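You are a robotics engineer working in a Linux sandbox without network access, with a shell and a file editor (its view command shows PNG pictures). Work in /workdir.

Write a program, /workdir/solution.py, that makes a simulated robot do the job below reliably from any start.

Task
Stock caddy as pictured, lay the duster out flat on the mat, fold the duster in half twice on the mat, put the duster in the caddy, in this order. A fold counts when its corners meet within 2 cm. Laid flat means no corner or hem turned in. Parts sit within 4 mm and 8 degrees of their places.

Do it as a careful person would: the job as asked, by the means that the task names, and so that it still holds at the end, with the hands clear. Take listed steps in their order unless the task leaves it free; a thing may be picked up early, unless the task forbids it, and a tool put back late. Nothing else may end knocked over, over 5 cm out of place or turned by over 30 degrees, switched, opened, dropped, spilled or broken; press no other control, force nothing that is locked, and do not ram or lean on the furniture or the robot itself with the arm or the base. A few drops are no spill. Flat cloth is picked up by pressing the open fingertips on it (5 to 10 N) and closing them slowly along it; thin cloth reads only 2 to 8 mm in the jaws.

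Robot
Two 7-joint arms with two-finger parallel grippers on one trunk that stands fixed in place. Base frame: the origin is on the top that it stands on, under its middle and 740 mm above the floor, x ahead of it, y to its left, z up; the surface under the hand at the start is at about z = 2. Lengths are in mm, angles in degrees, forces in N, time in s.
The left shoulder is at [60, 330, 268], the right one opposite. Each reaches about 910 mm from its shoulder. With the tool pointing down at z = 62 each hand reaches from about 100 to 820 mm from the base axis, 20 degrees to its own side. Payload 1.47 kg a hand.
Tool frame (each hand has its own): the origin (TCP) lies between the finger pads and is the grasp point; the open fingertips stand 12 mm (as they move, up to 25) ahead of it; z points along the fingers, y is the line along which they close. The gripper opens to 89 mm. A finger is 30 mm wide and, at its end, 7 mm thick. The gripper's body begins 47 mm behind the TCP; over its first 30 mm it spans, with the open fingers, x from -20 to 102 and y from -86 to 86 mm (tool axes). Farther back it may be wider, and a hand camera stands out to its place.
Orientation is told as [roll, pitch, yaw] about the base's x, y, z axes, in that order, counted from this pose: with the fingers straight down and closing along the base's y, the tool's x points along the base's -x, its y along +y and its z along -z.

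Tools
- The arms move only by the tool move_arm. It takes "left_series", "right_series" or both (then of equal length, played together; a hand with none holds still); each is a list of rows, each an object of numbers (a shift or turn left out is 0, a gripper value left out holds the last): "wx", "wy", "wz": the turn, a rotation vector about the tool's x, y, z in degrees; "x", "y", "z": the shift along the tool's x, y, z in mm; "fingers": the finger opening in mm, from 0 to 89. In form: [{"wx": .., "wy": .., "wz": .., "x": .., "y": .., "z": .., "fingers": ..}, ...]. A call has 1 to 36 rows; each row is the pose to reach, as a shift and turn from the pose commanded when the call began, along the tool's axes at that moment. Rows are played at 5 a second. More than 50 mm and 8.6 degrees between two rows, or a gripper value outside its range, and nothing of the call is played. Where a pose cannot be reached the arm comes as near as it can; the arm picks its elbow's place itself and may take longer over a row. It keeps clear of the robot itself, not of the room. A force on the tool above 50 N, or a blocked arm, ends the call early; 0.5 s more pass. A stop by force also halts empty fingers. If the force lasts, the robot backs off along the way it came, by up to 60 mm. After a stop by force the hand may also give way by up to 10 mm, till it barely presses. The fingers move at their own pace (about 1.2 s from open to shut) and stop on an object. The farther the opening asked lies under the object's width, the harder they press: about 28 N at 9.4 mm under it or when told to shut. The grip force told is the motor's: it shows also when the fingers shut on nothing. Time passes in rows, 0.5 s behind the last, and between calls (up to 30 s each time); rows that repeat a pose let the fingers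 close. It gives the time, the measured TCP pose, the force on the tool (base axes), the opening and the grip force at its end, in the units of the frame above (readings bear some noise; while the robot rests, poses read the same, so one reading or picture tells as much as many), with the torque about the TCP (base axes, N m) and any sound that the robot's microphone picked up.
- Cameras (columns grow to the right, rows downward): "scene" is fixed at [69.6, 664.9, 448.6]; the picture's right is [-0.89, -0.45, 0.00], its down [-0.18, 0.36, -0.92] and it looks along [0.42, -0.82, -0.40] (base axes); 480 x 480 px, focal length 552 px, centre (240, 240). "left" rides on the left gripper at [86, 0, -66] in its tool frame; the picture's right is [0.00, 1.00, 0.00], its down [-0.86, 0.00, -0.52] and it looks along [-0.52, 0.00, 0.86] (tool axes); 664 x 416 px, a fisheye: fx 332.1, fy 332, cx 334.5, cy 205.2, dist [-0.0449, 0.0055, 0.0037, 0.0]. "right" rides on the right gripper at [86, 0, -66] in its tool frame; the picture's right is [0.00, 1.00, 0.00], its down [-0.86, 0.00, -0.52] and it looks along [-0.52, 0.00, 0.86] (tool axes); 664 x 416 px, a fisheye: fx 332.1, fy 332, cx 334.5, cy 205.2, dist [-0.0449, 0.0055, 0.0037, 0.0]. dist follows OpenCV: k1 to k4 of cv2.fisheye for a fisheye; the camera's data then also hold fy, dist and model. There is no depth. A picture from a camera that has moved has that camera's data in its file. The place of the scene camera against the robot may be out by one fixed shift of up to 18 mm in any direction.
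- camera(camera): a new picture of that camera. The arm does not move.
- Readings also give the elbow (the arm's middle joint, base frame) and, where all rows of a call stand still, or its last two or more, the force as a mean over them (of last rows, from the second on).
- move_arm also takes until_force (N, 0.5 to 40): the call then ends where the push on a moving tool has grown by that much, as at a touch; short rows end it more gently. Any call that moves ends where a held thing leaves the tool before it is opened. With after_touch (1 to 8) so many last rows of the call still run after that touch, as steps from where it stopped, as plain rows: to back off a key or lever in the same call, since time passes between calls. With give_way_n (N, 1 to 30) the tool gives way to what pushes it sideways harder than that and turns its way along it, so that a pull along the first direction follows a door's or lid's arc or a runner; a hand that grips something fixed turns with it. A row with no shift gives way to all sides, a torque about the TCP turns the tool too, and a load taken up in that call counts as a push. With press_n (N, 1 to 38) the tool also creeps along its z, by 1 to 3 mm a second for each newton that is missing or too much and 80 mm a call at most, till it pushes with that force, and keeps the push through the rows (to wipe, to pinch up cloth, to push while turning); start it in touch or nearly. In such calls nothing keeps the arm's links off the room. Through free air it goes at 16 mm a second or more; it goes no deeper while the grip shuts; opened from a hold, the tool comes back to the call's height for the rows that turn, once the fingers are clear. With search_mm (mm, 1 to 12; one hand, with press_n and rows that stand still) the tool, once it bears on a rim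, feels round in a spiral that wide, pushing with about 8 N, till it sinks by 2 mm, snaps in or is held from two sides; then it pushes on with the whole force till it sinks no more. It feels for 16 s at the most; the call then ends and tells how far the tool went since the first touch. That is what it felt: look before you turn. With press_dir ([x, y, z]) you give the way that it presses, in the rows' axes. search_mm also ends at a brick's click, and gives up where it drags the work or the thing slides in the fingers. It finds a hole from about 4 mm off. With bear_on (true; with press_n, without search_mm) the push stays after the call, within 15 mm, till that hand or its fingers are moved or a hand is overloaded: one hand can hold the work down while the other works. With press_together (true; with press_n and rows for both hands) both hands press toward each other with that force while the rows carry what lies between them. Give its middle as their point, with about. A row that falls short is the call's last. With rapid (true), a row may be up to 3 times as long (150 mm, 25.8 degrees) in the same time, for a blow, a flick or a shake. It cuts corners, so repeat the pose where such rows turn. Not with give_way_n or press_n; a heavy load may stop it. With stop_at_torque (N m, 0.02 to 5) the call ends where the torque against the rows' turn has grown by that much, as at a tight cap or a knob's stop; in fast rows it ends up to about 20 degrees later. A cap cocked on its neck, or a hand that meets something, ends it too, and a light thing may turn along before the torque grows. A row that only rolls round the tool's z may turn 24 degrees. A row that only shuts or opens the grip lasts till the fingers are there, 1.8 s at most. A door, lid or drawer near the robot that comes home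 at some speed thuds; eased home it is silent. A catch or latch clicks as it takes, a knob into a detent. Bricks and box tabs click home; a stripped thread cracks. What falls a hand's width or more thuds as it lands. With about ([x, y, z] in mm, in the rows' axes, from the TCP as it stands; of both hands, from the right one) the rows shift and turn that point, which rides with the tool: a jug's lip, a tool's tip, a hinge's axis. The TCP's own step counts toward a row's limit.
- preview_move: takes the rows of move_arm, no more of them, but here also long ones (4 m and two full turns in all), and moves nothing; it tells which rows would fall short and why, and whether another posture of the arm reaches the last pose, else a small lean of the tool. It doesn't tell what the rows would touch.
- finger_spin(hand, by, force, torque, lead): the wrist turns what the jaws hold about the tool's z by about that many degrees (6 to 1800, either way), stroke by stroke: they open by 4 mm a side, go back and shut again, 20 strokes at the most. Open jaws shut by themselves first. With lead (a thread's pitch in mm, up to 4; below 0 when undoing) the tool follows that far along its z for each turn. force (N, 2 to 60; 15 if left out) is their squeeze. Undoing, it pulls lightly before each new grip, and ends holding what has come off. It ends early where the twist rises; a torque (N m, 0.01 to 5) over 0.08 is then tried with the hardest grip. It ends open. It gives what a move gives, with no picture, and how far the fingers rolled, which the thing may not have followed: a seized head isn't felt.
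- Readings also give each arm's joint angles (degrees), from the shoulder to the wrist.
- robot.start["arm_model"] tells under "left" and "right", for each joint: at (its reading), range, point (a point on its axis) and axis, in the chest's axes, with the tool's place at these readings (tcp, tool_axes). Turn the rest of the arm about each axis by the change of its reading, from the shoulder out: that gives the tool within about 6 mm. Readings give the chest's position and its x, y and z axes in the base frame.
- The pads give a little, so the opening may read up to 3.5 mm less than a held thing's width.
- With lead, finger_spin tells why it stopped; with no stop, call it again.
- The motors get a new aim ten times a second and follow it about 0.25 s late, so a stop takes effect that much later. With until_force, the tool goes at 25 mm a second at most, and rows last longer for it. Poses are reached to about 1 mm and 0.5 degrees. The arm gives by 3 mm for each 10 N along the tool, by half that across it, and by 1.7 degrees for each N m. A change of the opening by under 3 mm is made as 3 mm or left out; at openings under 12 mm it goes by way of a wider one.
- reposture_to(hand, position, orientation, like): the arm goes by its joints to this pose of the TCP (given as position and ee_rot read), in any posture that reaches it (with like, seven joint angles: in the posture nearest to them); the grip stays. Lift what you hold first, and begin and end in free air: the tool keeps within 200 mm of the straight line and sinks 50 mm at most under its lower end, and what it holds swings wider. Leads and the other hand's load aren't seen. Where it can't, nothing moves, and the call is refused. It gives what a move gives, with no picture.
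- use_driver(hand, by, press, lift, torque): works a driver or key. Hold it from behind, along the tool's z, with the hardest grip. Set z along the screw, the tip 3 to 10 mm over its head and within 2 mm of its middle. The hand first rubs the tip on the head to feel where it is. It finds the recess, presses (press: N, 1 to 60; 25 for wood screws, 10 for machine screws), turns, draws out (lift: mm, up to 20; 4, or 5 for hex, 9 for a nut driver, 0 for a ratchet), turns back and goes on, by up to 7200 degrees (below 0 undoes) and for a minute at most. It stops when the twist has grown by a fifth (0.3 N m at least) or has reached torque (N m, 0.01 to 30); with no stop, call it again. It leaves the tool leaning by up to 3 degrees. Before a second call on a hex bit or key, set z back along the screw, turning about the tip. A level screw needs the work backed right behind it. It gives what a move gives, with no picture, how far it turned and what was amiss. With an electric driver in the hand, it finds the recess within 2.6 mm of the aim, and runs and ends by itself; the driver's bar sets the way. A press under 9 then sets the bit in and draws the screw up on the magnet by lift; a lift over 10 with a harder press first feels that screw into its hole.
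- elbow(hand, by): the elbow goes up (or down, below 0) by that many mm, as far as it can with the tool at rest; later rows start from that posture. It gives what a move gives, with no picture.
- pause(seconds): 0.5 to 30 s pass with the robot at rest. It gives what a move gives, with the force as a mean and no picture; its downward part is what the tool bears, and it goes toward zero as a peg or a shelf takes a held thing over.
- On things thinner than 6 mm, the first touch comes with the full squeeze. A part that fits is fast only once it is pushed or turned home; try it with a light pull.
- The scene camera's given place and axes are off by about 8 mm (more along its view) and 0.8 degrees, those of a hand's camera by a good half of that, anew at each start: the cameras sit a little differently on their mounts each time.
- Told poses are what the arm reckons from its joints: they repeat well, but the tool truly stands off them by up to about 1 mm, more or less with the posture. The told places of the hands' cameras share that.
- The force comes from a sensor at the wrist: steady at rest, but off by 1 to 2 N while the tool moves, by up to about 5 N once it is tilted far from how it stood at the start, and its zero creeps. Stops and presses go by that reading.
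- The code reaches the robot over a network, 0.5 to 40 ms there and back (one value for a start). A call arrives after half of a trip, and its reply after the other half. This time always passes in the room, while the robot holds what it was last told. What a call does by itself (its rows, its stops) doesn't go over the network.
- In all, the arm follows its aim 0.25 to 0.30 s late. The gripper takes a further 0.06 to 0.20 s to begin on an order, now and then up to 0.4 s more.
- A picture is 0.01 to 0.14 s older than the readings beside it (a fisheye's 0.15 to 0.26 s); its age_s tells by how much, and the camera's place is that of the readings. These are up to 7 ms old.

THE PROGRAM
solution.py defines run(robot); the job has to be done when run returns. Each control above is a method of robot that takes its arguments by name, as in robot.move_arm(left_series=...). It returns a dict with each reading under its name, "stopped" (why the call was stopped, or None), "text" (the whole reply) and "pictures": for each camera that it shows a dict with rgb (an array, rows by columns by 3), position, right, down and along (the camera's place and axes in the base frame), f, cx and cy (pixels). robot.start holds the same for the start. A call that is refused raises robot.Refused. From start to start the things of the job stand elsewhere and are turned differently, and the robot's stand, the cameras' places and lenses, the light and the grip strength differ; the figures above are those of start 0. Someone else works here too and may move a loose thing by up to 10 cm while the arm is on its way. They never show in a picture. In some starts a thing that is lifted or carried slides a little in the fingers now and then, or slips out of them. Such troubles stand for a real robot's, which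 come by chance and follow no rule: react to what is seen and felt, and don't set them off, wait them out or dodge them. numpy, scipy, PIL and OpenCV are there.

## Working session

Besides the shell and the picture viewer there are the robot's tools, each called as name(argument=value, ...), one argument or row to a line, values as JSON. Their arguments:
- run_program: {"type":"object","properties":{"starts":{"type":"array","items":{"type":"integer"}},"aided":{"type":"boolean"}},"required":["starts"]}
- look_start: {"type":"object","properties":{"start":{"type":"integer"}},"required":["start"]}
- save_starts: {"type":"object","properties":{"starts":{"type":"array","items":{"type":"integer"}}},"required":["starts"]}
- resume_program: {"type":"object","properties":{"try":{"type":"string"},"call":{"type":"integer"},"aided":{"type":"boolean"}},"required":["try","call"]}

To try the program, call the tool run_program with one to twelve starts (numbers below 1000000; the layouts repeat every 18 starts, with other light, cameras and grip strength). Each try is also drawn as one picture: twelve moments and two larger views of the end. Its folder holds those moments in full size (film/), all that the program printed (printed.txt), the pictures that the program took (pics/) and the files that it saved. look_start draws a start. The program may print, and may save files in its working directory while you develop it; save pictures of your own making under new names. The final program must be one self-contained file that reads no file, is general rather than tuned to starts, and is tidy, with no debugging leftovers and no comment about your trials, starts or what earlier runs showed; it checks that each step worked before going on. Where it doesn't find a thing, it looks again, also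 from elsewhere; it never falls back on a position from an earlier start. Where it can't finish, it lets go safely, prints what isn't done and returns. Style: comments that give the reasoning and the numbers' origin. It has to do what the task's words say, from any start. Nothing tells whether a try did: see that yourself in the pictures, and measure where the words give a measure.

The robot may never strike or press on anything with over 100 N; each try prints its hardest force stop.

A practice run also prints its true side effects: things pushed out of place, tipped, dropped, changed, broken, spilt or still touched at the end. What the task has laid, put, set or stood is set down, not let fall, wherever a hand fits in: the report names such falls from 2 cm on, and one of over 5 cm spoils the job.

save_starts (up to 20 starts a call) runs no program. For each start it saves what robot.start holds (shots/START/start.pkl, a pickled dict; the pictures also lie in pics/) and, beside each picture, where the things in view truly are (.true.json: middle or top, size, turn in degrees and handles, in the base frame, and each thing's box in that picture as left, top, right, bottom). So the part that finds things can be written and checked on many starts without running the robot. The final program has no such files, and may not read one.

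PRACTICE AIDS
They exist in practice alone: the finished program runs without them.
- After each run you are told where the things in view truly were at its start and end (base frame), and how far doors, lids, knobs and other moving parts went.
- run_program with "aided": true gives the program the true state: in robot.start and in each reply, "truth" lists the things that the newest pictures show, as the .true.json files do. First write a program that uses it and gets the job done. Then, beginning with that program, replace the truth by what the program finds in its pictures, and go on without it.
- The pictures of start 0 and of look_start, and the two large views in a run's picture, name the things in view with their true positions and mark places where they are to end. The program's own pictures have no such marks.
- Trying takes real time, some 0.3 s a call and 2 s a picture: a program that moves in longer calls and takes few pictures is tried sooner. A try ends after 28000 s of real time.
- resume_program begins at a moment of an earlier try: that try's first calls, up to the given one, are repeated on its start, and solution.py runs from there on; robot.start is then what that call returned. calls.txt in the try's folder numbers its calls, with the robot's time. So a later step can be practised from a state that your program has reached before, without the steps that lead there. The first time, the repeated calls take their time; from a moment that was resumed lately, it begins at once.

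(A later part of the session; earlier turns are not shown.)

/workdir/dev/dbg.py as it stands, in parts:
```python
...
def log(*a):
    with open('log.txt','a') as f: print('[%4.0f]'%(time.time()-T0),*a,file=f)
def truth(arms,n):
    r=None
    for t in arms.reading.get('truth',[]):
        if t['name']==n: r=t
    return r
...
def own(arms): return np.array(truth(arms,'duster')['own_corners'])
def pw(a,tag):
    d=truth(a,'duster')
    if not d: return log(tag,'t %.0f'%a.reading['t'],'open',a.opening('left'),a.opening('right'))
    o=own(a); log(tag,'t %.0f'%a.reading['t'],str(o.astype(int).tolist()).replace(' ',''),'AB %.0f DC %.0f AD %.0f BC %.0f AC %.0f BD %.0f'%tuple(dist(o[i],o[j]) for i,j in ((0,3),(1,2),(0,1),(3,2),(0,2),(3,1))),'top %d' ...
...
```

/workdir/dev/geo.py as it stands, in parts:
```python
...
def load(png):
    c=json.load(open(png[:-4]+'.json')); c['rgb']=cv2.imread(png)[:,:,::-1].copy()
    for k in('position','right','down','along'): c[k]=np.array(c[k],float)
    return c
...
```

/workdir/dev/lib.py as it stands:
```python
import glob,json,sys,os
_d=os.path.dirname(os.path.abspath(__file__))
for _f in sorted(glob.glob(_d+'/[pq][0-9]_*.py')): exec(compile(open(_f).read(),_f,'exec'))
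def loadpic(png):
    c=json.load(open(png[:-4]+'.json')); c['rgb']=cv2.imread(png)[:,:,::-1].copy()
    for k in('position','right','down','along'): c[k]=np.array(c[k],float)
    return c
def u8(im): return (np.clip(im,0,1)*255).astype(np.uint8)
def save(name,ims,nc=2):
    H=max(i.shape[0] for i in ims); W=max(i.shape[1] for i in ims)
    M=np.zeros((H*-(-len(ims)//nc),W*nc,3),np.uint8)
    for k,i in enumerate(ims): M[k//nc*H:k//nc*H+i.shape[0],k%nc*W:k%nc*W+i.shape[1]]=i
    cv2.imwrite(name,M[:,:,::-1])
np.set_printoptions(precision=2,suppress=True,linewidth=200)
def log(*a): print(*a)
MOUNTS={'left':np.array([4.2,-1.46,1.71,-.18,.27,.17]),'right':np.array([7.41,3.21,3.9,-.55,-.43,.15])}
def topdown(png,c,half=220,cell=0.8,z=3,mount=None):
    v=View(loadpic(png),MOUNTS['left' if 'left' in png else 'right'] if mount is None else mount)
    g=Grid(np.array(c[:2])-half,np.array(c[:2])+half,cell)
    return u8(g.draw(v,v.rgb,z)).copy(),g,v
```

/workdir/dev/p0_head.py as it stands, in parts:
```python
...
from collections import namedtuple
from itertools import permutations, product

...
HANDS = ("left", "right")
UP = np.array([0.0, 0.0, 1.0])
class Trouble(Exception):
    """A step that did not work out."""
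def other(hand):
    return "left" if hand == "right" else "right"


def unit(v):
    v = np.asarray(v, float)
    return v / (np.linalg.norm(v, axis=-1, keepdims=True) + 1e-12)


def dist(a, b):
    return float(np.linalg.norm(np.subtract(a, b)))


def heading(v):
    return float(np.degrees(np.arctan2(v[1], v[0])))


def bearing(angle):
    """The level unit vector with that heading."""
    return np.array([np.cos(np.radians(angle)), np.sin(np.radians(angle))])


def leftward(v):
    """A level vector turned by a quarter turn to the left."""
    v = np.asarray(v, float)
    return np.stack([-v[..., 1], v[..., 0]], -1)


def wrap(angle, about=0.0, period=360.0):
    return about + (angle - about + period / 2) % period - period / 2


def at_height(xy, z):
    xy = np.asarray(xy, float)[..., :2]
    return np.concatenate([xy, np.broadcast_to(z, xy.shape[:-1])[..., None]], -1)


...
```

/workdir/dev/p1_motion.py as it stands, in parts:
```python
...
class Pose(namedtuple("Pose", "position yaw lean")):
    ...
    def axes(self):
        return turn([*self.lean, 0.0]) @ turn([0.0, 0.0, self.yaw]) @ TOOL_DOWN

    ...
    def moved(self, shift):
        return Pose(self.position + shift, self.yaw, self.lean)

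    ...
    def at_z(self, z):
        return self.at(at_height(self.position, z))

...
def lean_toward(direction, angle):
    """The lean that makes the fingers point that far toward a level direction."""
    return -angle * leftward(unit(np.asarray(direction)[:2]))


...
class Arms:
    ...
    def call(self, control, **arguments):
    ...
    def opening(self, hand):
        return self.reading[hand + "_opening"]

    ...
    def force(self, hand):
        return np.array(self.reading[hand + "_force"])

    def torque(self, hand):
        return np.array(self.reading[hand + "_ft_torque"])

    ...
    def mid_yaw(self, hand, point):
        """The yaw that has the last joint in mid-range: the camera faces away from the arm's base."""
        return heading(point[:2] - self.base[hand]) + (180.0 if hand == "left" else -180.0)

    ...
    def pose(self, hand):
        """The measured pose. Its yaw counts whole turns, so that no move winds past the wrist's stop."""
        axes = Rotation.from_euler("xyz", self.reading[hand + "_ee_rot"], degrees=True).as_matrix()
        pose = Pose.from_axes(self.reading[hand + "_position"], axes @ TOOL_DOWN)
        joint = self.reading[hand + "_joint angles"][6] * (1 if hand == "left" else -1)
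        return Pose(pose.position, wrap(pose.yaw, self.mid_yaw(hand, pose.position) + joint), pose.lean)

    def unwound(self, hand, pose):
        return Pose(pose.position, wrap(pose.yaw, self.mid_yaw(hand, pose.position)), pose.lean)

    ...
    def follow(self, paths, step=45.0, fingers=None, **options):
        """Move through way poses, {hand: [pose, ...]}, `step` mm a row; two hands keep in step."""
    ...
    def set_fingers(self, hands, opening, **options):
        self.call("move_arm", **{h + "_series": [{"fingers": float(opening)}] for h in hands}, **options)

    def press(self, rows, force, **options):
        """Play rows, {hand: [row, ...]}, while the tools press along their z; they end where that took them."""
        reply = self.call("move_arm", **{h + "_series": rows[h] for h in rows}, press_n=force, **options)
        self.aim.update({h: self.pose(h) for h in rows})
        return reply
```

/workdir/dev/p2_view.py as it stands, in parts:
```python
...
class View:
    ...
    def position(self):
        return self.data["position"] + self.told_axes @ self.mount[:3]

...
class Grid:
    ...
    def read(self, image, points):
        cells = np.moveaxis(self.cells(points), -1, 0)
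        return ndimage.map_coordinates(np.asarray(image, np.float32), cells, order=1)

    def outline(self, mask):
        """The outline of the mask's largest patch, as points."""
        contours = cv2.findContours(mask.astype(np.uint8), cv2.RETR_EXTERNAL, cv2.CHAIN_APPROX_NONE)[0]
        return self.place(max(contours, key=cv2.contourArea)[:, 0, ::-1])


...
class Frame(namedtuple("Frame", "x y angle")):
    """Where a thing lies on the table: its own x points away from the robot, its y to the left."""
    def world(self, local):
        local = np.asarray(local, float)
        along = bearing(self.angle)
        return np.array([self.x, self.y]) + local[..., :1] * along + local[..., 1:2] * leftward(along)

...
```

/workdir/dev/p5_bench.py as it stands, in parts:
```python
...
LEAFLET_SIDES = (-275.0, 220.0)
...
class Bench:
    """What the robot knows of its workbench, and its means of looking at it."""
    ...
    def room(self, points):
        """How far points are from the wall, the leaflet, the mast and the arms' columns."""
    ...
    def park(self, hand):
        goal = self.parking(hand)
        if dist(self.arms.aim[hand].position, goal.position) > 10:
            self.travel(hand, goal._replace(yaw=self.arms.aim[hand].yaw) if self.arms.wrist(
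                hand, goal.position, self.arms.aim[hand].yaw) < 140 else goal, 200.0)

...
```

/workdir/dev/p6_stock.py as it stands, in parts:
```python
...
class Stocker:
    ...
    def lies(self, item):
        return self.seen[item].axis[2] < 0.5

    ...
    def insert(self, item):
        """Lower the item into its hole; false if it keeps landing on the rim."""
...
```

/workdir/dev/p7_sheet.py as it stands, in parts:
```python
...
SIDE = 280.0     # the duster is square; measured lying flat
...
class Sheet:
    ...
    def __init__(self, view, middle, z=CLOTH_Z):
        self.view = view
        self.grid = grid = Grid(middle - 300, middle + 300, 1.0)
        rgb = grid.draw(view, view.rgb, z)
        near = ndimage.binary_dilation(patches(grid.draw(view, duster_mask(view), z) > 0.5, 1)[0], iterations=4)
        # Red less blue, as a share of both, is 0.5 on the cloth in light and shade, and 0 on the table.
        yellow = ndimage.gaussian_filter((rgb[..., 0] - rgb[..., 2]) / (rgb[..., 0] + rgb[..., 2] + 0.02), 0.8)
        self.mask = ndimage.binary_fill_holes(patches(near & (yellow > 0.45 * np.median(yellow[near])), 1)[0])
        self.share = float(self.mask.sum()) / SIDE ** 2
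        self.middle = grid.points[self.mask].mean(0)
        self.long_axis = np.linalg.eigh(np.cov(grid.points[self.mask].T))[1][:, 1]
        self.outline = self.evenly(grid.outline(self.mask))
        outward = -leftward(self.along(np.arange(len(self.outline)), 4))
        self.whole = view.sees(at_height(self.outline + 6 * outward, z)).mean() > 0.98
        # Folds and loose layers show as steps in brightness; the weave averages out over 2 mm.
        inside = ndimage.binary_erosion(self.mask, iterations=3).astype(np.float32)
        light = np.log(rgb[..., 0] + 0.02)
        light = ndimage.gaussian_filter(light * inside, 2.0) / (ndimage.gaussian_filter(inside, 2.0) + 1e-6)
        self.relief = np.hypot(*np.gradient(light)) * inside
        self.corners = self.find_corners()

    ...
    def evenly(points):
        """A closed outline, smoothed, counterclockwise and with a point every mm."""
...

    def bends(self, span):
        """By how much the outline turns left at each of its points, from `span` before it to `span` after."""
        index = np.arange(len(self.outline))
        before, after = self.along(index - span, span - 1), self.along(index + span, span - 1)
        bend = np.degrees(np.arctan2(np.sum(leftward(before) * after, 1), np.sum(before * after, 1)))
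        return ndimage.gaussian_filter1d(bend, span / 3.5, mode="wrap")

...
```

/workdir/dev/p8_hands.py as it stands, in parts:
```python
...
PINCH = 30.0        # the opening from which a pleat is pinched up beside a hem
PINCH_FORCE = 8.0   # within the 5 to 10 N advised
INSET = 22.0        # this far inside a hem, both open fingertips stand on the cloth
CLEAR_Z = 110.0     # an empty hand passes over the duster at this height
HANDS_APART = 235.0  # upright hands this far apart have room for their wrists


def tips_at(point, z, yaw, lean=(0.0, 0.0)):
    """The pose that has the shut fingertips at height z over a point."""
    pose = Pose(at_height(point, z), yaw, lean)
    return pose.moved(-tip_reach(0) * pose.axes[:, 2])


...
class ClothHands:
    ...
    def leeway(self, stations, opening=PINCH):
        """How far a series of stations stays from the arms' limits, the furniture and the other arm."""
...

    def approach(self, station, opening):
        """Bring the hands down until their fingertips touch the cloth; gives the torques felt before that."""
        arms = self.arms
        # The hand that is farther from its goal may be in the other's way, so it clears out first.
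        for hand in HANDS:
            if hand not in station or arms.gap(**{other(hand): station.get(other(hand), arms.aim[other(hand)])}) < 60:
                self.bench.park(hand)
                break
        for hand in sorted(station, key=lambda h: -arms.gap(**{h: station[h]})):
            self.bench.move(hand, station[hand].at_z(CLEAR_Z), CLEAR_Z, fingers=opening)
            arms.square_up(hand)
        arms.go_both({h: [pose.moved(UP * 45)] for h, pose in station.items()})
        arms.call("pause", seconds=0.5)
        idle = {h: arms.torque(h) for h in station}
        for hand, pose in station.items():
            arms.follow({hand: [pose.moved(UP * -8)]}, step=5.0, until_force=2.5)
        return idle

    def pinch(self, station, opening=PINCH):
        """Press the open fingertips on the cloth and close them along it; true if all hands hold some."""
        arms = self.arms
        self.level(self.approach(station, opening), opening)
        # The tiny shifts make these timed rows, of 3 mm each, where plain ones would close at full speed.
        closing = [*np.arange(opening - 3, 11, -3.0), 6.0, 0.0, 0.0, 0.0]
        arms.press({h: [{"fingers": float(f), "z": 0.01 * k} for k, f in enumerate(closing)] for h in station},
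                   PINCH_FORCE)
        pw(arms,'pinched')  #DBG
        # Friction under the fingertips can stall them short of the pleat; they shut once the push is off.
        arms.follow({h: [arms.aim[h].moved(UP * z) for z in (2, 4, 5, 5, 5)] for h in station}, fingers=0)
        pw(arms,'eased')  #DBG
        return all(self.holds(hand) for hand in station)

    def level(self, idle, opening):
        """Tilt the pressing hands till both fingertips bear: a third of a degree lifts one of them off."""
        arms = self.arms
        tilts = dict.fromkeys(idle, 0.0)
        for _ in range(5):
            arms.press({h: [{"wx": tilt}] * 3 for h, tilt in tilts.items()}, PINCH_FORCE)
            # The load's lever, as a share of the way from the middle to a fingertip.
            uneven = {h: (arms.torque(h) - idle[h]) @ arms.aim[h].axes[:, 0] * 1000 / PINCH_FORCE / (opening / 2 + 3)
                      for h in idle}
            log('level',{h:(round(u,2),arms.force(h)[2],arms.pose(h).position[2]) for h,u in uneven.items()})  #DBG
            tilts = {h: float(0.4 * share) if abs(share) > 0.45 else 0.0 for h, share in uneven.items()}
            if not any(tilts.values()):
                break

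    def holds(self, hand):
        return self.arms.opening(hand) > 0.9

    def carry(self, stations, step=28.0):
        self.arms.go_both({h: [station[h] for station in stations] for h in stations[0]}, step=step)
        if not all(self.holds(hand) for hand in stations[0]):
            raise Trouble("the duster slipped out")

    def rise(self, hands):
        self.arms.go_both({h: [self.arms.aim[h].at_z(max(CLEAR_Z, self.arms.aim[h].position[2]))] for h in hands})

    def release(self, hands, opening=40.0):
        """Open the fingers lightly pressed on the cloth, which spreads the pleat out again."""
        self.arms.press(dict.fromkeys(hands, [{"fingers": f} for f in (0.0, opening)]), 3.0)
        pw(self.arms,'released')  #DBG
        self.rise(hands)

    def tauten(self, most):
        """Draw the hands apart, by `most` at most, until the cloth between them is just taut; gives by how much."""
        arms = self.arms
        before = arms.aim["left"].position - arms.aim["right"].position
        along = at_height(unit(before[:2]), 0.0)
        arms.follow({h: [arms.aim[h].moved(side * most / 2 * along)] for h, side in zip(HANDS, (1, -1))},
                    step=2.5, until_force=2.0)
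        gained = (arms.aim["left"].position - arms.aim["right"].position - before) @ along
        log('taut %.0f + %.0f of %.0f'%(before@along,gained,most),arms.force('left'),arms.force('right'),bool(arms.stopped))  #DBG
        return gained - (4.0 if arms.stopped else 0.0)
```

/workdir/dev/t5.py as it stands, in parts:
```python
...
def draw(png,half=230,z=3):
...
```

View /workdir/v/a.png

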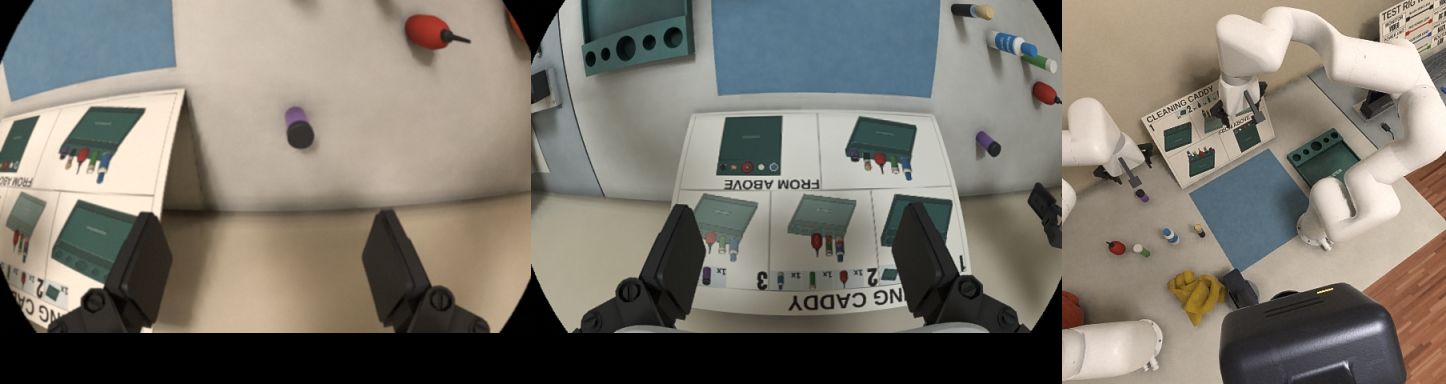

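```bash
cd /workdir; cp dev/p9_lay.py dev/old_p9.txt; python3 - <<'E'
import re
s=open('dev/p7_sheet.py').read()
s=s.replace('''        self.outline = self.evenly(grid.outline(self.mask))
''','''        self.depth = ndimage.distance_transform_edt(self.mask)
        self.outline = self.evenly(grid.outline(self.mask))
''')
s=s.replace('''    def bends(self, span):''','''    def inside(self, point, inset):
        """The place nearest to a point that lies so far inside the outline."""
        deep = self.grid.points[self.depth >= min(inset, self.depth.max())]
        return deep[np.argmin(np.linalg.norm(deep - point, axis=1))]

    def share_beyond(self, point, direction):
        """How much of the cloth's area shows beyond a point, in that direction."""
        return float(np.sum((self.grid.points[self.mask][::16] - point) @ direction > 0)) * 16 / SIDE ** 2

    def tips(self):
        """Where the outline sticks out: the corners of its hull."""
        hull = cv2.convexHull(self.outline.astype(np.float32))
        return cv2.approxPolyDP(hull, 6.0, True)[:, 0].astype(float)

    def bends(self, span):''')
open('dev/p7_sheet.py','w').write(s)

s=open('dev/p8_hands.py').read()
a=s.index('    def pinch(self'); b=s.index('    def carry(self')
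s=s[:a]+'''    def pinch(self, station, opening=PINCH):
        """Press the open fingertips on the cloth and close them along it; gives the hands that stayed empty."""
        arms = self.arms
        self.level(self.approach(station, opening), opening)
        # The tiny shifts make these timed rows, of 3 mm each, where plain ones would close at full speed.
        closing = [*np.arange(opening - 3, 11, -3.0), 6.0, 0.0, 0.0, 0.0]
        arms.press({h: [{"fingers": float(f), "z": 0.01 * k} for k, f in enumerate(closing)] for h in station},
                   PINCH_FORCE)
        o=[arms.opening(h) for h in station]  #DBG
        # Friction under the fingertips can stall them short of the pleat; they shut once the push is off.
        arms.follow({h: [arms.aim[h].moved(UP * z) for z in (2, 4, 5, 5, 5)] for h in station}, fingers=0)
        pw(arms,'pinched %s'%o)  #DBG
        return [hand for hand in station if not self.holds(hand, FIRM_PLEAT)]

    def level(self, idle, opening):
        """Tilt the pressing hands till both fingertips bear.

        A third of a degree lifts one of them off; across a step between layers it takes several degrees.
        """
        arms = self.arms
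        tilts, steps, turned = (dict.fromkeys(idle, value) for value in (0.0, 0.0, False))
        L=[]  #DBG
        for _ in range(6):
            arms.press({h: [{"wx": tilt}] * 3 for h, tilt in tilts.items()}, PINCH_FORCE)
            for h in idle:
                # The load's lever, as a share of the way from the middle to a fingertip.
                uneven = (arms.torque(h) - idle[h]) @ arms.aim[h].axes[:, 0] * 1000 / PINCH_FORCE / (opening / 2 + 3)
                L.append('%s%.1f'%(h[0],uneven))  #DBG
                tilts[h] = 0.0
                if abs(uneven) > 0.5:
                    turned[h] |= uneven * steps[h] < 0
                    size = np.clip(abs(steps[h]) * (0.5 if turned[h] else 2.0), 0.35, 2.0)
                    tilts[h] = steps[h] = float(size * np.sign(uneven))
            if not any(tilts.values()):
                break
        log('  level',*L)  #DBG

    def holds(self, hand, least=0.9):
        return self.arms.opening(hand) > least

'''+s[b:]
s=s.replace('''HANDS_APART = 235.0  # upright hands this far apart have room for their wrists
''','''FIRM_PLEAT = 1.55   # a pleat reads 2 mm in the jaws; what reads less is a bare edge, and slips
''')
a=s.index('    def tauten(self')
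s=s[:a]+'''    def tauten(self, most):
        """Draw the hands apart, by `most` at most, until the cloth between them is just taut; gives by how much."""
        arms = self.arms
        before = arms.aim["left"].position - arms.aim["right"].position
        along, gained = at_height(unit(before[:2]), 0.0), 0.0
        arms.call("pause", seconds=0.5)
        slack = (arms.force("right") - arms.force("left")) @ along / 2
        for _ in range(4):
            arms.follow({h: [arms.aim[h].moved(side * (most - gained) / 2 * along)] for h, side in SIDES.items()},
                        step=4.0, until_force=2.0)
            stopped = arms.stopped
            arms.call("pause", seconds=0.5)
            gained = (arms.aim["left"].position - arms.aim["right"].position - before) @ along
            tension = (arms.force("right") - arms.force("left")) @ along / 2 - slack
            log('  taut %.0f + %.0f of %.0f tension %.1f (%.1f)'%(before@along,gained,most,tension,slack),bool(stopped))  #DBG
            # The sensor errs by as much while the tool moves, so only a pull that lasts at rest counts.
            if tension > 0.6 or not stopped:
                break
        # The two arms give by 0.3 mm for each newton.
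        return gained - 2.0 - 0.6 * tension

    def set_down(self):
        """After a mishap: lay down whatever still hangs from a hand, and let go of it there."""
        arms = self.arms
        for hand in HANDS:
            now = arms.aim[hand]
            if arms.opening(hand) < 20 and self.holds(hand) and now.position[2] > 60:
                ends = [tips_at(now.position[:2] + reach * bearing(way), 15.0, now.yaw)
                        for reach in (0.8 * now.position[2], 0.4 * now.position[2], 0.0) for way in range(0, 360, 30)]
                if not self.holds(other(hand)) or arms.opening(other(hand)) > 20:
                    self.bench.park(other(hand))
                arms.follow({hand: [next((end for end in ends if self.leeway([{hand: end}]) > 15), ends[-1])]})
        arms.set_fingers(HANDS, 40.0)
        self.rise(HANDS)

'''
s=s.replace('''CLEAR_Z = 110.0 ''','''SIDES = {"left": 1, "right": -1}
CLEAR_Z = 110.0 ''')
open('dev/p8_hands.py','w').write(s)
E
cat > dev/p9_lay.py <<'E'
# ---------------------------------------------------------------------------------------------
# Opening the duster
# ---------------------------------------------------------------------------------------------

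TRAIL_LEAN = 20.0   # the fingers point back along cloth that they draw, so it isn't kinked at their tips
FAR_HEM = 160.0     # where the far hem is laid, from the mat's middle: 13 mm short of its edge
HEM_SPAN = SIDE - 2 * INSET
HANG_Z = 335.0      # held beside two corners, the cloth hangs 258 mm down; held anyhow, up to this much

# A place to pinch, the corner of the outline that it lies in if there is a clean one, and what it promises.
Hold = namedtuple("Hold", "point corner merit")


class Pair(namedtuple("Pair", "middle heading span splay twists")):
    """Two hands on one line of the cloth, which runs with that heading from the right hand to the left one.

    They lean apart by `splay` to make room for their wrists; `twists` are their yaws less the heading.
    """

    def hands(self, lean):
        along = bearing(self.heading)
        return {h: (self.middle + side * self.span / 2 * along, self.heading + self.twists[h],
                    np.add(lean, lean_toward(-side * along, self.splay))) for h, side in SIDES.items()}

    def touching(self):
        return {h: touching(*place) for h, place in self.hands((0.0, 0.0)).items()}

    def at(self, z, shift=(0.0, 0.0), lean=(0.0, 0.0)):
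        return {h: tips_at(point + shift, z, yaw, tilt) for h, (point, yaw, tilt) in self.hands(lean).items()}


class Opener(ClothHands):
    """Opens the heap.

    Hung taut from two places and drawn down over the table, the cloth shows its own corners at the tail end.
    Hung from two of those, it lies open.
    """

    tail = None  # the direction in which the part that hung lowest was laid

    def best(self, plans):
        """Of (merit, stations, plan), the plan of most merit that the arms have room for, or None."""
        most, chosen = -np.inf, None
        for merit, stations, plan in sorted(plans, key=lambda plan: -plan[0]):
            if merit > most and (room := self.leeway(stations())) > 0 and merit - max(20 - room, 0) / 10 > most:
                most, chosen = merit - max(20 - room, 0) / 10, plan
        return chosen

    def take(self, station, inward):
        """Pinch the cloth up; a hand that stays empty tries again, wider and farther inside."""
        empty = self.pinch(station)
        if empty:
            self.release(empty)
            again = {h: station[h].moved(at_height(8 * unit(inward - station[h].position[:2]), 0.0)) for h in empty}
            if self.pinch(again, PINCH + 14, holding=set(station) - set(empty)):
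                raise Trouble("the fingers came up empty")

    def holds_on(self, sheet):
        corners = [corner for corner in sheet.corners if corner.flaw < 3.0]
        places = [(corner.point, corner) for corner in corners]
        places += [(tip, None) for tip in sheet.tips() if all(dist(tip, corner.point) > 30 for corner in corners)]
        for tip, corner in places:
            merit = 0.8 * min(3.5 - corner.flaw, 2.5) if corner else 0.0
            if self.tail is not None:
                way = sheet.outline @ self.tail
                merit += 2.0 * (tip @ self.tail - way.min()) / np.ptp(way)
            yield Hold(sheet.inside(tip, INSET), corner, merit)

    def trail_plans(self, sheet):
        """Ways to hang the duster from one hand and draw it away from the robot, beside the leaflet."""
        back = lean_toward((-1, 0), TRAIL_LEAN)

        def stations(hand, grip, quarter, far, lane):
            yaw = wrap(180 + quarter, self.arms.mid_yaw(hand, np.array([350, lane])))
            return [{hand: pose} for pose in (
                grip, grip.at_z(150), tips_at((180, lane), 375, yaw, back), tips_at((190, lane), 330, yaw, back),
                tips_at((far - 70, lane), 35, yaw, back / 2), tips_at((far, lane), 8, yaw))]

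        for hold in self.holds_on(sheet):
            # In a heap no corner looks clean; what sticks out farthest is most likely one.
            merit = dist(hold.point, sheet.middle) / 15 + hold.merit / 2 + hold.point[0] / 200
            inward = heading(sheet.middle - hold.point)
            for hand, quarter, lean, far, aside in product(HANDS, (0, 180), (0, 14, -14), (560, 510), (0, 50)):
                grip = self.arms.unwound(hand, touching(hold.point, inward + quarter, lean_toward(bearing(inward), lean)))
                lane = max(self.bench.mat.y + LEAFLET_SIDES[1] + 60, 70) + aside
                plan = partial(stations, hand, grip, quarter, far, lane)
                yield merit + far / 100 - aside / 100 - abs(lean) / 20, plan, plan

    def trail(self, sheet):
        plan = self.best(self.trail_plans(sheet))
        if not plan:
            raise Trouble("no hand can get at the duster")
        stations = plan()
        log('TRAIL',[{h:(p.position.astype(int).tolist(),int(p.yaw)) for h,p in st.items()} for st in (stations[0],stations[-1])])  #DBG
        self.take(stations[0], sheet.middle)
        self.carry(stations[1:3])
        self.arms.call("pause", seconds=0.5)
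        pw(self.arms,'hanging')  #DBG
        self.carry(stations[3:])
        self.release(stations[0])
        self.tail = np.array([-1.0, 0.0])
        return np.mean([pose.position[:2] for station in stations[2::3] for pose in station.values()], axis=0)

    def lift_stations(self, pair):
        """From the pinch up to where the duster hangs free, across the robot's front."""
        turn_by = wrap(90 - pair.heading)
        pair = pair._replace(heading=90 - turn_by)
        stations = [pair.touching(), pair.at(130.0)]
        for share in (1 / 3, 2 / 3, 1):
            pair_now = pair._replace(heading=pair.heading + share * turn_by, span=pair.span - 14 * share)
            stations.append(pair_now.at(130 + share * (HANG_Z - 130), share * (np.array([340.0, 20.0]) - pair.middle)))
        turns = {h: self.arms.unwound(h, pose).yaw - pose.yaw for h, pose in stations[0].items()}
        return [{h: pose._replace(yaw=pose.yaw + turns[h]) for h, pose in station.items()} for station in stations]

    def pair_plans(self, sheet):
        """Ways to take the duster in both hands, with the direction along x in which it is then laid."""
        for first, second in permutations(self.holds_on(sheet), 2):
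            span, line = dist(first.point, second.point), unit(second.point - first.point)
            # The cloth is to lie left of the line; what lies right of it ends up as a flap.
            flap = sheet.share_beyond(first.point - INSET * leftward(line), -leftward(line))
            if span < 110 or flap > 0.3 * sheet.share:
                continue
            # Places farther apart than a hem is long lie across a diagonal, and would hang it folded.
            merit = first.merit + second.merit + min(span, HEM_SPAN) / 50 - max(span - HEM_SPAN - 12, 0) / 15 - 12 * flap
            # A pleat runs along the hem where that shows, and else along the line.
            slants = [wrap(heading(hem) - heading(line)) if hem is not None and hem @ line > 0.7 else 0.0
                      for hem in (first.corner and first.corner.ahead, second.corner and -second.corner.behind)]
            for way, halves, splay in product((1, -1), product((0, 180), repeat=2), (0, 8, 16)):
                twists = dict(zip(("right", "left")[::way], np.add(slants, halves)))
                pair = Pair((first.point + second.point) / 2, heading(way * line), span, splay, twists)
                turn_by = abs(wrap(90 - pair.heading))
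                if turn_by < 125:
                    yield (merit + 0.3 * way - splay / 12 - turn_by / 200, partial(self.lift_stations, pair), (pair, way))

    def lay_plans(self, pair, way):
        """Ways to draw the hanging duster down over the table, best as far as the mat and with room for its tail."""
        goal = self.bench.mat.world((FAR_HEM - INSET, 30.0))
        ends = [goal[0], *range(560, int(goal[0]), -40)] if way > 0 else range(170, 320, 30)

        def stations(pair, travel, lean):
            # It comes down as fast as the hands go forward, and is then drawn on for what way is left.
            drop = min(travel - 10, 262 if abs(pair.span - HEM_SPAN) < 20 else 305)
            path = ((-travel, HANG_Z, 1), (5 - travel, drop, 1), (drop - travel - 17, 22, 1), (0, 8, 0))
            return [pair.at(z, (way * x, 0), share * lean_toward((-way, 0), lean)) for x, z, share in path]

        for end, y, travel, lean, splay in product(ends, np.arange(goal[1], 240, 35), (340, 305, 270), (TRAIL_LEAN, 0),
                                                   {0, pair.splay}):
            tail = np.array([[end - way * travel + 25, y + side * pair.span / 2, 0.0] for side in (-1, 1)])
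            if self.bench.room(tail) > 0:
                plan = partial(stations, pair._replace(middle=np.array([end, y]), splay=splay), travel, lean)
                astray = dist((end, y), goal) / 60 if way > 0 else abs(y) / 300
                yield travel / 70 + lean / 60 - splay / 12 - astray, plan, plan

    def lay(self, pair, way, sheet):
        stations = self.lift_stations(pair)
        log('PAIR way %d span %.0f splay %d'%(way,pair.span,pair.splay),{h:(p.position[:2].astype(int).tolist(),int(p.yaw),near(self.arms,p.position)) for h,p in stations[0].items()})  #DBG
        self.take(stations[0], sheet.middle)
        self.carry(stations[1:])
        span = pair.span - 14
        span += self.tauten(340.0 - span)
        pw(self.arms,'hanging')  #DBG
        # Now that the line is taut, the pleats run along it.
        twists = {h: 180.0 * np.round(twist / 180) for h, twist in pair.twists.items()}
        plan = self.best(self.lay_plans(Pair(None, 90.0, span, pair.splay, twists), way))
        if not plan:
            raise Trouble("there is no room to lay the duster down")
        stations = plan()
        log('  lay',[{h[0]:p.position.astype(int).tolist() for h,p in st.items()} for st in (stations[0],stations[-1])])  #DBG
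        self.carry(stations[:1])
        self.arms.call("pause", seconds=1.0)
        self.carry(stations[1:])
        pw(self.arms,'laid')  #DBG
        self.release(HANDS)
        self.tail = np.array([-way, 0.0])
        return np.mean([pose.position[:2] for pose in stations[-1].values()], axis=0) + 120 * self.tail

    def open_further(self, sheet):
        """One step toward an open duster; gives about where it then lies."""
        plan = self.best(self.pair_plans(sheet)) if sheet.share > 0.27 else None
        return self.lay(*plan, sheet) if plan else self.trail(sheet)


E
python3 - <<'E'
s=open('/workdir/dev/p0_head.py').read()
s=s.replace('from itertools import','from functools import partial\nfrom itertools import')
open('/workdir/dev/p0_head.py','w').write(s)
s=open('/workdir/dev/p8_hands.py').read()
s=s.replace('''    def approach(self, station, opening):''','''    def approach(self, station, opening, holding):''')
s=s.replace('''        for hand in HANDS:
            if hand not in station or arms.gap''','''        for hand in () if holding else HANDS:
            if hand not in station or arms.gap''')
s=s.replace('def pinch(self, station, opening=PINCH):','def pinch(self, station, opening=PINCH, holding=()):')
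s=s.replace('self.approach(station, opening), opening)','self.approach(station, opening, holding), opening)')
open('/workdir/dev/p8_hands.py','w').write(s)
s=open('/workdir/dev/dbg.py').read()
s+='''def near(a,p):
    if not truth(a,'duster'): return ''
    d=np.linalg.norm(own(a)[:,:2]-p[:2],axis=1); return ' '.join('%s%d'%('ADCB'[k],d[k]) for k in np.argsort(d) if d[k]<60)
'''
open('/workdir/dev/dbg.py','w').write(s)
E
cat > dev/t8.py <<'E'
# offline planning on saved pictures
import sys; sys.path.insert(0,'dev')
from t5 import *
import time
class R:
    def __init__(s,st): s.start=pickle.load(open(f'shots/{st}/start.pkl','rb'))
MATS={k:v for v,ks in {(347,-150):(0,7,10,11,14,15,17),(347,-250):(1,4,5,6,12,13,16),(297,-200):(2,3),(297,-250):(8,),(247,-200):(9,)}.items() for k in ks}
ims=[]
for f in sys.argv[1:]:
    st=int(f.split('start')[1].split('/')[0]); b=Bench(R(st%18)); b.mat=Frame(*MATS[st%18],0)
    im,_,s,P=draw(f if f.endswith('png') else 'runs/'+f+'.png',200); sp=Opener(b); sp.tail=np.array([-1.,0]) if s.share>.27 else None
    t=time.time()
    if s.share>.27:
        pl=sp.best(sp.pair_plans(s)); print(f,pl,'%.1fs'%(time.time()-t))
        if pl:
            for h,p in pl[0].touching().items(): cv2.circle(im,P(p.position[:2]),8,(0,160,0) if h=='left' else (200,0,200),2)
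    else:
        pl=sp.best(sp.trail_plans(s)); print(f,pl and pl()[0],'%.1fs'%(time.time()-t))
        for h,p in pl()[0].items(): cv2.circle(im,P(p.position[:2]),8,(0,160,0) if h=='left' else (200,0,200),2)
    ims.append(im)
save('v/a.png',ims,4)
E
python3 dev/t8.py 048_start2/pics/{168,192,211,232}_left 048_start7/pics/{148,175,195,218}_left 048_start8/pics/185_left 045_start1/pics/{176,193,217}_left | cut -c1-250
cat > /tmp/t.py <<'E'
import sys; sys.path.insert(0,'dev')
from t5 import *
import time
class R:
    def __init__(s,st): s.start=pickle.load(open(f'shots/{st}/start.pkl','rb'))
for st,m in {0:(347,-150),1:(347,-250),9:(247,-200),8:(297,-250),2:(297,-200)}.items():
    b=Bench(R(st)); b.mat=Frame(*m,0); sp=Opener(b)
    for way in (1,-1):
      for span in (150,236,335):
        o=[]
        for tw in ((0,0),(0,180),(180,0),(180,180)):
            t=time.time(); pl=sp.best(sp.lay_plans(Pair(None,90.,span,8,dict(zip(HANDS,tw))),way))
            if pl:
                S=[{h:b.arms.unwound(h,p) for h,p in s.items()} for s in pl()]
            o.append(pl and (pl.args[0].middle.astype(int).tolist(),pl.args[1:]))
        print(st,way,span,o)
E
python3 /tmp/t.py
```

```text
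048_start2/pics/168_left {'right': Pose(position=array([127.61,  67.95,  28.  ]), yaw=-152.24192261726515, lean=array([-0.,  0.]))} 0.1s
048_start2/pics/192_left (Pair(middle=array([440.51, 139.5 ]), heading=172.45677370960112, span=220.91174708466727, splay=0, twists={'right': np.float64(0.0), 'left': np.float64(19.233114932661636)}), 1) 0.1s
048_start2/pics/211_left (Pair(middle=array([447.  , 112.79]), heading=169.54009090707086, span=198.29523443592896, splay=0, twists={'left': np.float64(-6.089252938038186), 'right': np.float64(1.7526383158565295)}), -1) 0.2s
048_start2/pics/232_left (Pair(middle=array([406.77, 141.67]), heading=23.629377730656817, span=227.03523955544875, splay=0, twists={'left': np.float64(170.34733110554134), 'right': np.float64(197.60843615633559)}), -1) 0.1s
048_start7/pics/148_left {'left': Pose(position=array([310.66, 154.12,  28.  ]), yaw=197.03921781092538, lean=array([ 0., -0.]))} 0.1s
048_start7/pics/175_left (Pair(middle=array([380.53, 157.07]), heading=72.99714736124264, span=126.53062870309307, splay=8, twists={'left': np.float64(169.06797570501055), 'right': np.float64(19.170402258879847)}), -1) 0.0s
048_start7/pics/195_left (Pair(middle=array([398.92, 161.58]), heading=-180.0, span=241.0, splay=0, twists={'left': np.float64(-27.62259462430859), 'right': np.float64(0.0)}), -1) 0.1s
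048_start7/pics/218_left (Pair(middle=array([455.33, 104.37]), heading=12.528807709151511, span=248.92770034690795, splay=0, twists={'right': np.float64(180.0), 'left': np.float64(176.7356421295779)}), 1) 0.3s
048_start8/pics/185_left {'right': Pose(position=array([252.73,  16.51,  28.  ]), yaw=-40.051453910024065, lean=array([-0., -0.]))} 0.0s
045_start1/pics/176_left (Pair(middle=array([417.18,  34.01]), heading=125.73216373717888, span=171.2337583538947, splay=0, twists={'right': np.float64(0.0), 'left': np.float64(168.29952708909101)}), 1) 0.2s
045_start1/pics/193_left (Pair(middle=array([315.01, -14.46]), heading=160.72139920205598, span=236.24775131204953, splay=0, twists={'left': np.float64(-44.56841915401395), 'right': np.float64(0.0)}), -1) 0.1s
045_start1/pics/217_left (Pair(middle=array([ 333.63, -227.98]), heading=86.20693571831137, span=181.39735389470266, splay=0, twists={'left': np.float64(158.04910821079352), 'right': np.float64(8.580529518588605)}), -1) 0.0s
0 1 150 [None, None, None, None]
0 1 236 [None, None, None, None]
0 1 335 [None, None, None, None]
0 -1 150 [None, None, None, None]
0 -1 236 [None, None, None, None]
0 -1 335 [None, None, None, None]
1 1 150 [None, None, None, None]
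1 1 236 [None, None, None, None]
1 1 335 [None, None, None, None]
1 -1 150 [None, None, None, None]
1 -1 236 [None, None, None, None]
1 -1 335 [None, None, None, None]
9 1 150 [None, None, None, None]
9 1 236 [None, None, None, None]
9 1 335 [None, None, None, None]
9 -1 150 [None, None, None, None]
9 -1 236 [None, None, None, None]
9 -1 335 [None, None, None, None]
8 1 150 [None, None, None, None]
8 1 236 [None, None, None, None]
8 1 335 [None, None, None, None]
8 -1 150 [None, None, None, None]
8 -1 236 [None, None, None, None]
8 -1 335 [None, None, None, None]
2 1 150 [None, None, None, None]
2 1 236 [None, None, None, None]
2 1 335 [None, None, None, None]
2 -1 150 [None, None, None, None]
2 -1 236 [None, None, None, None]
2 -1 335 [None, None, None, None]
```

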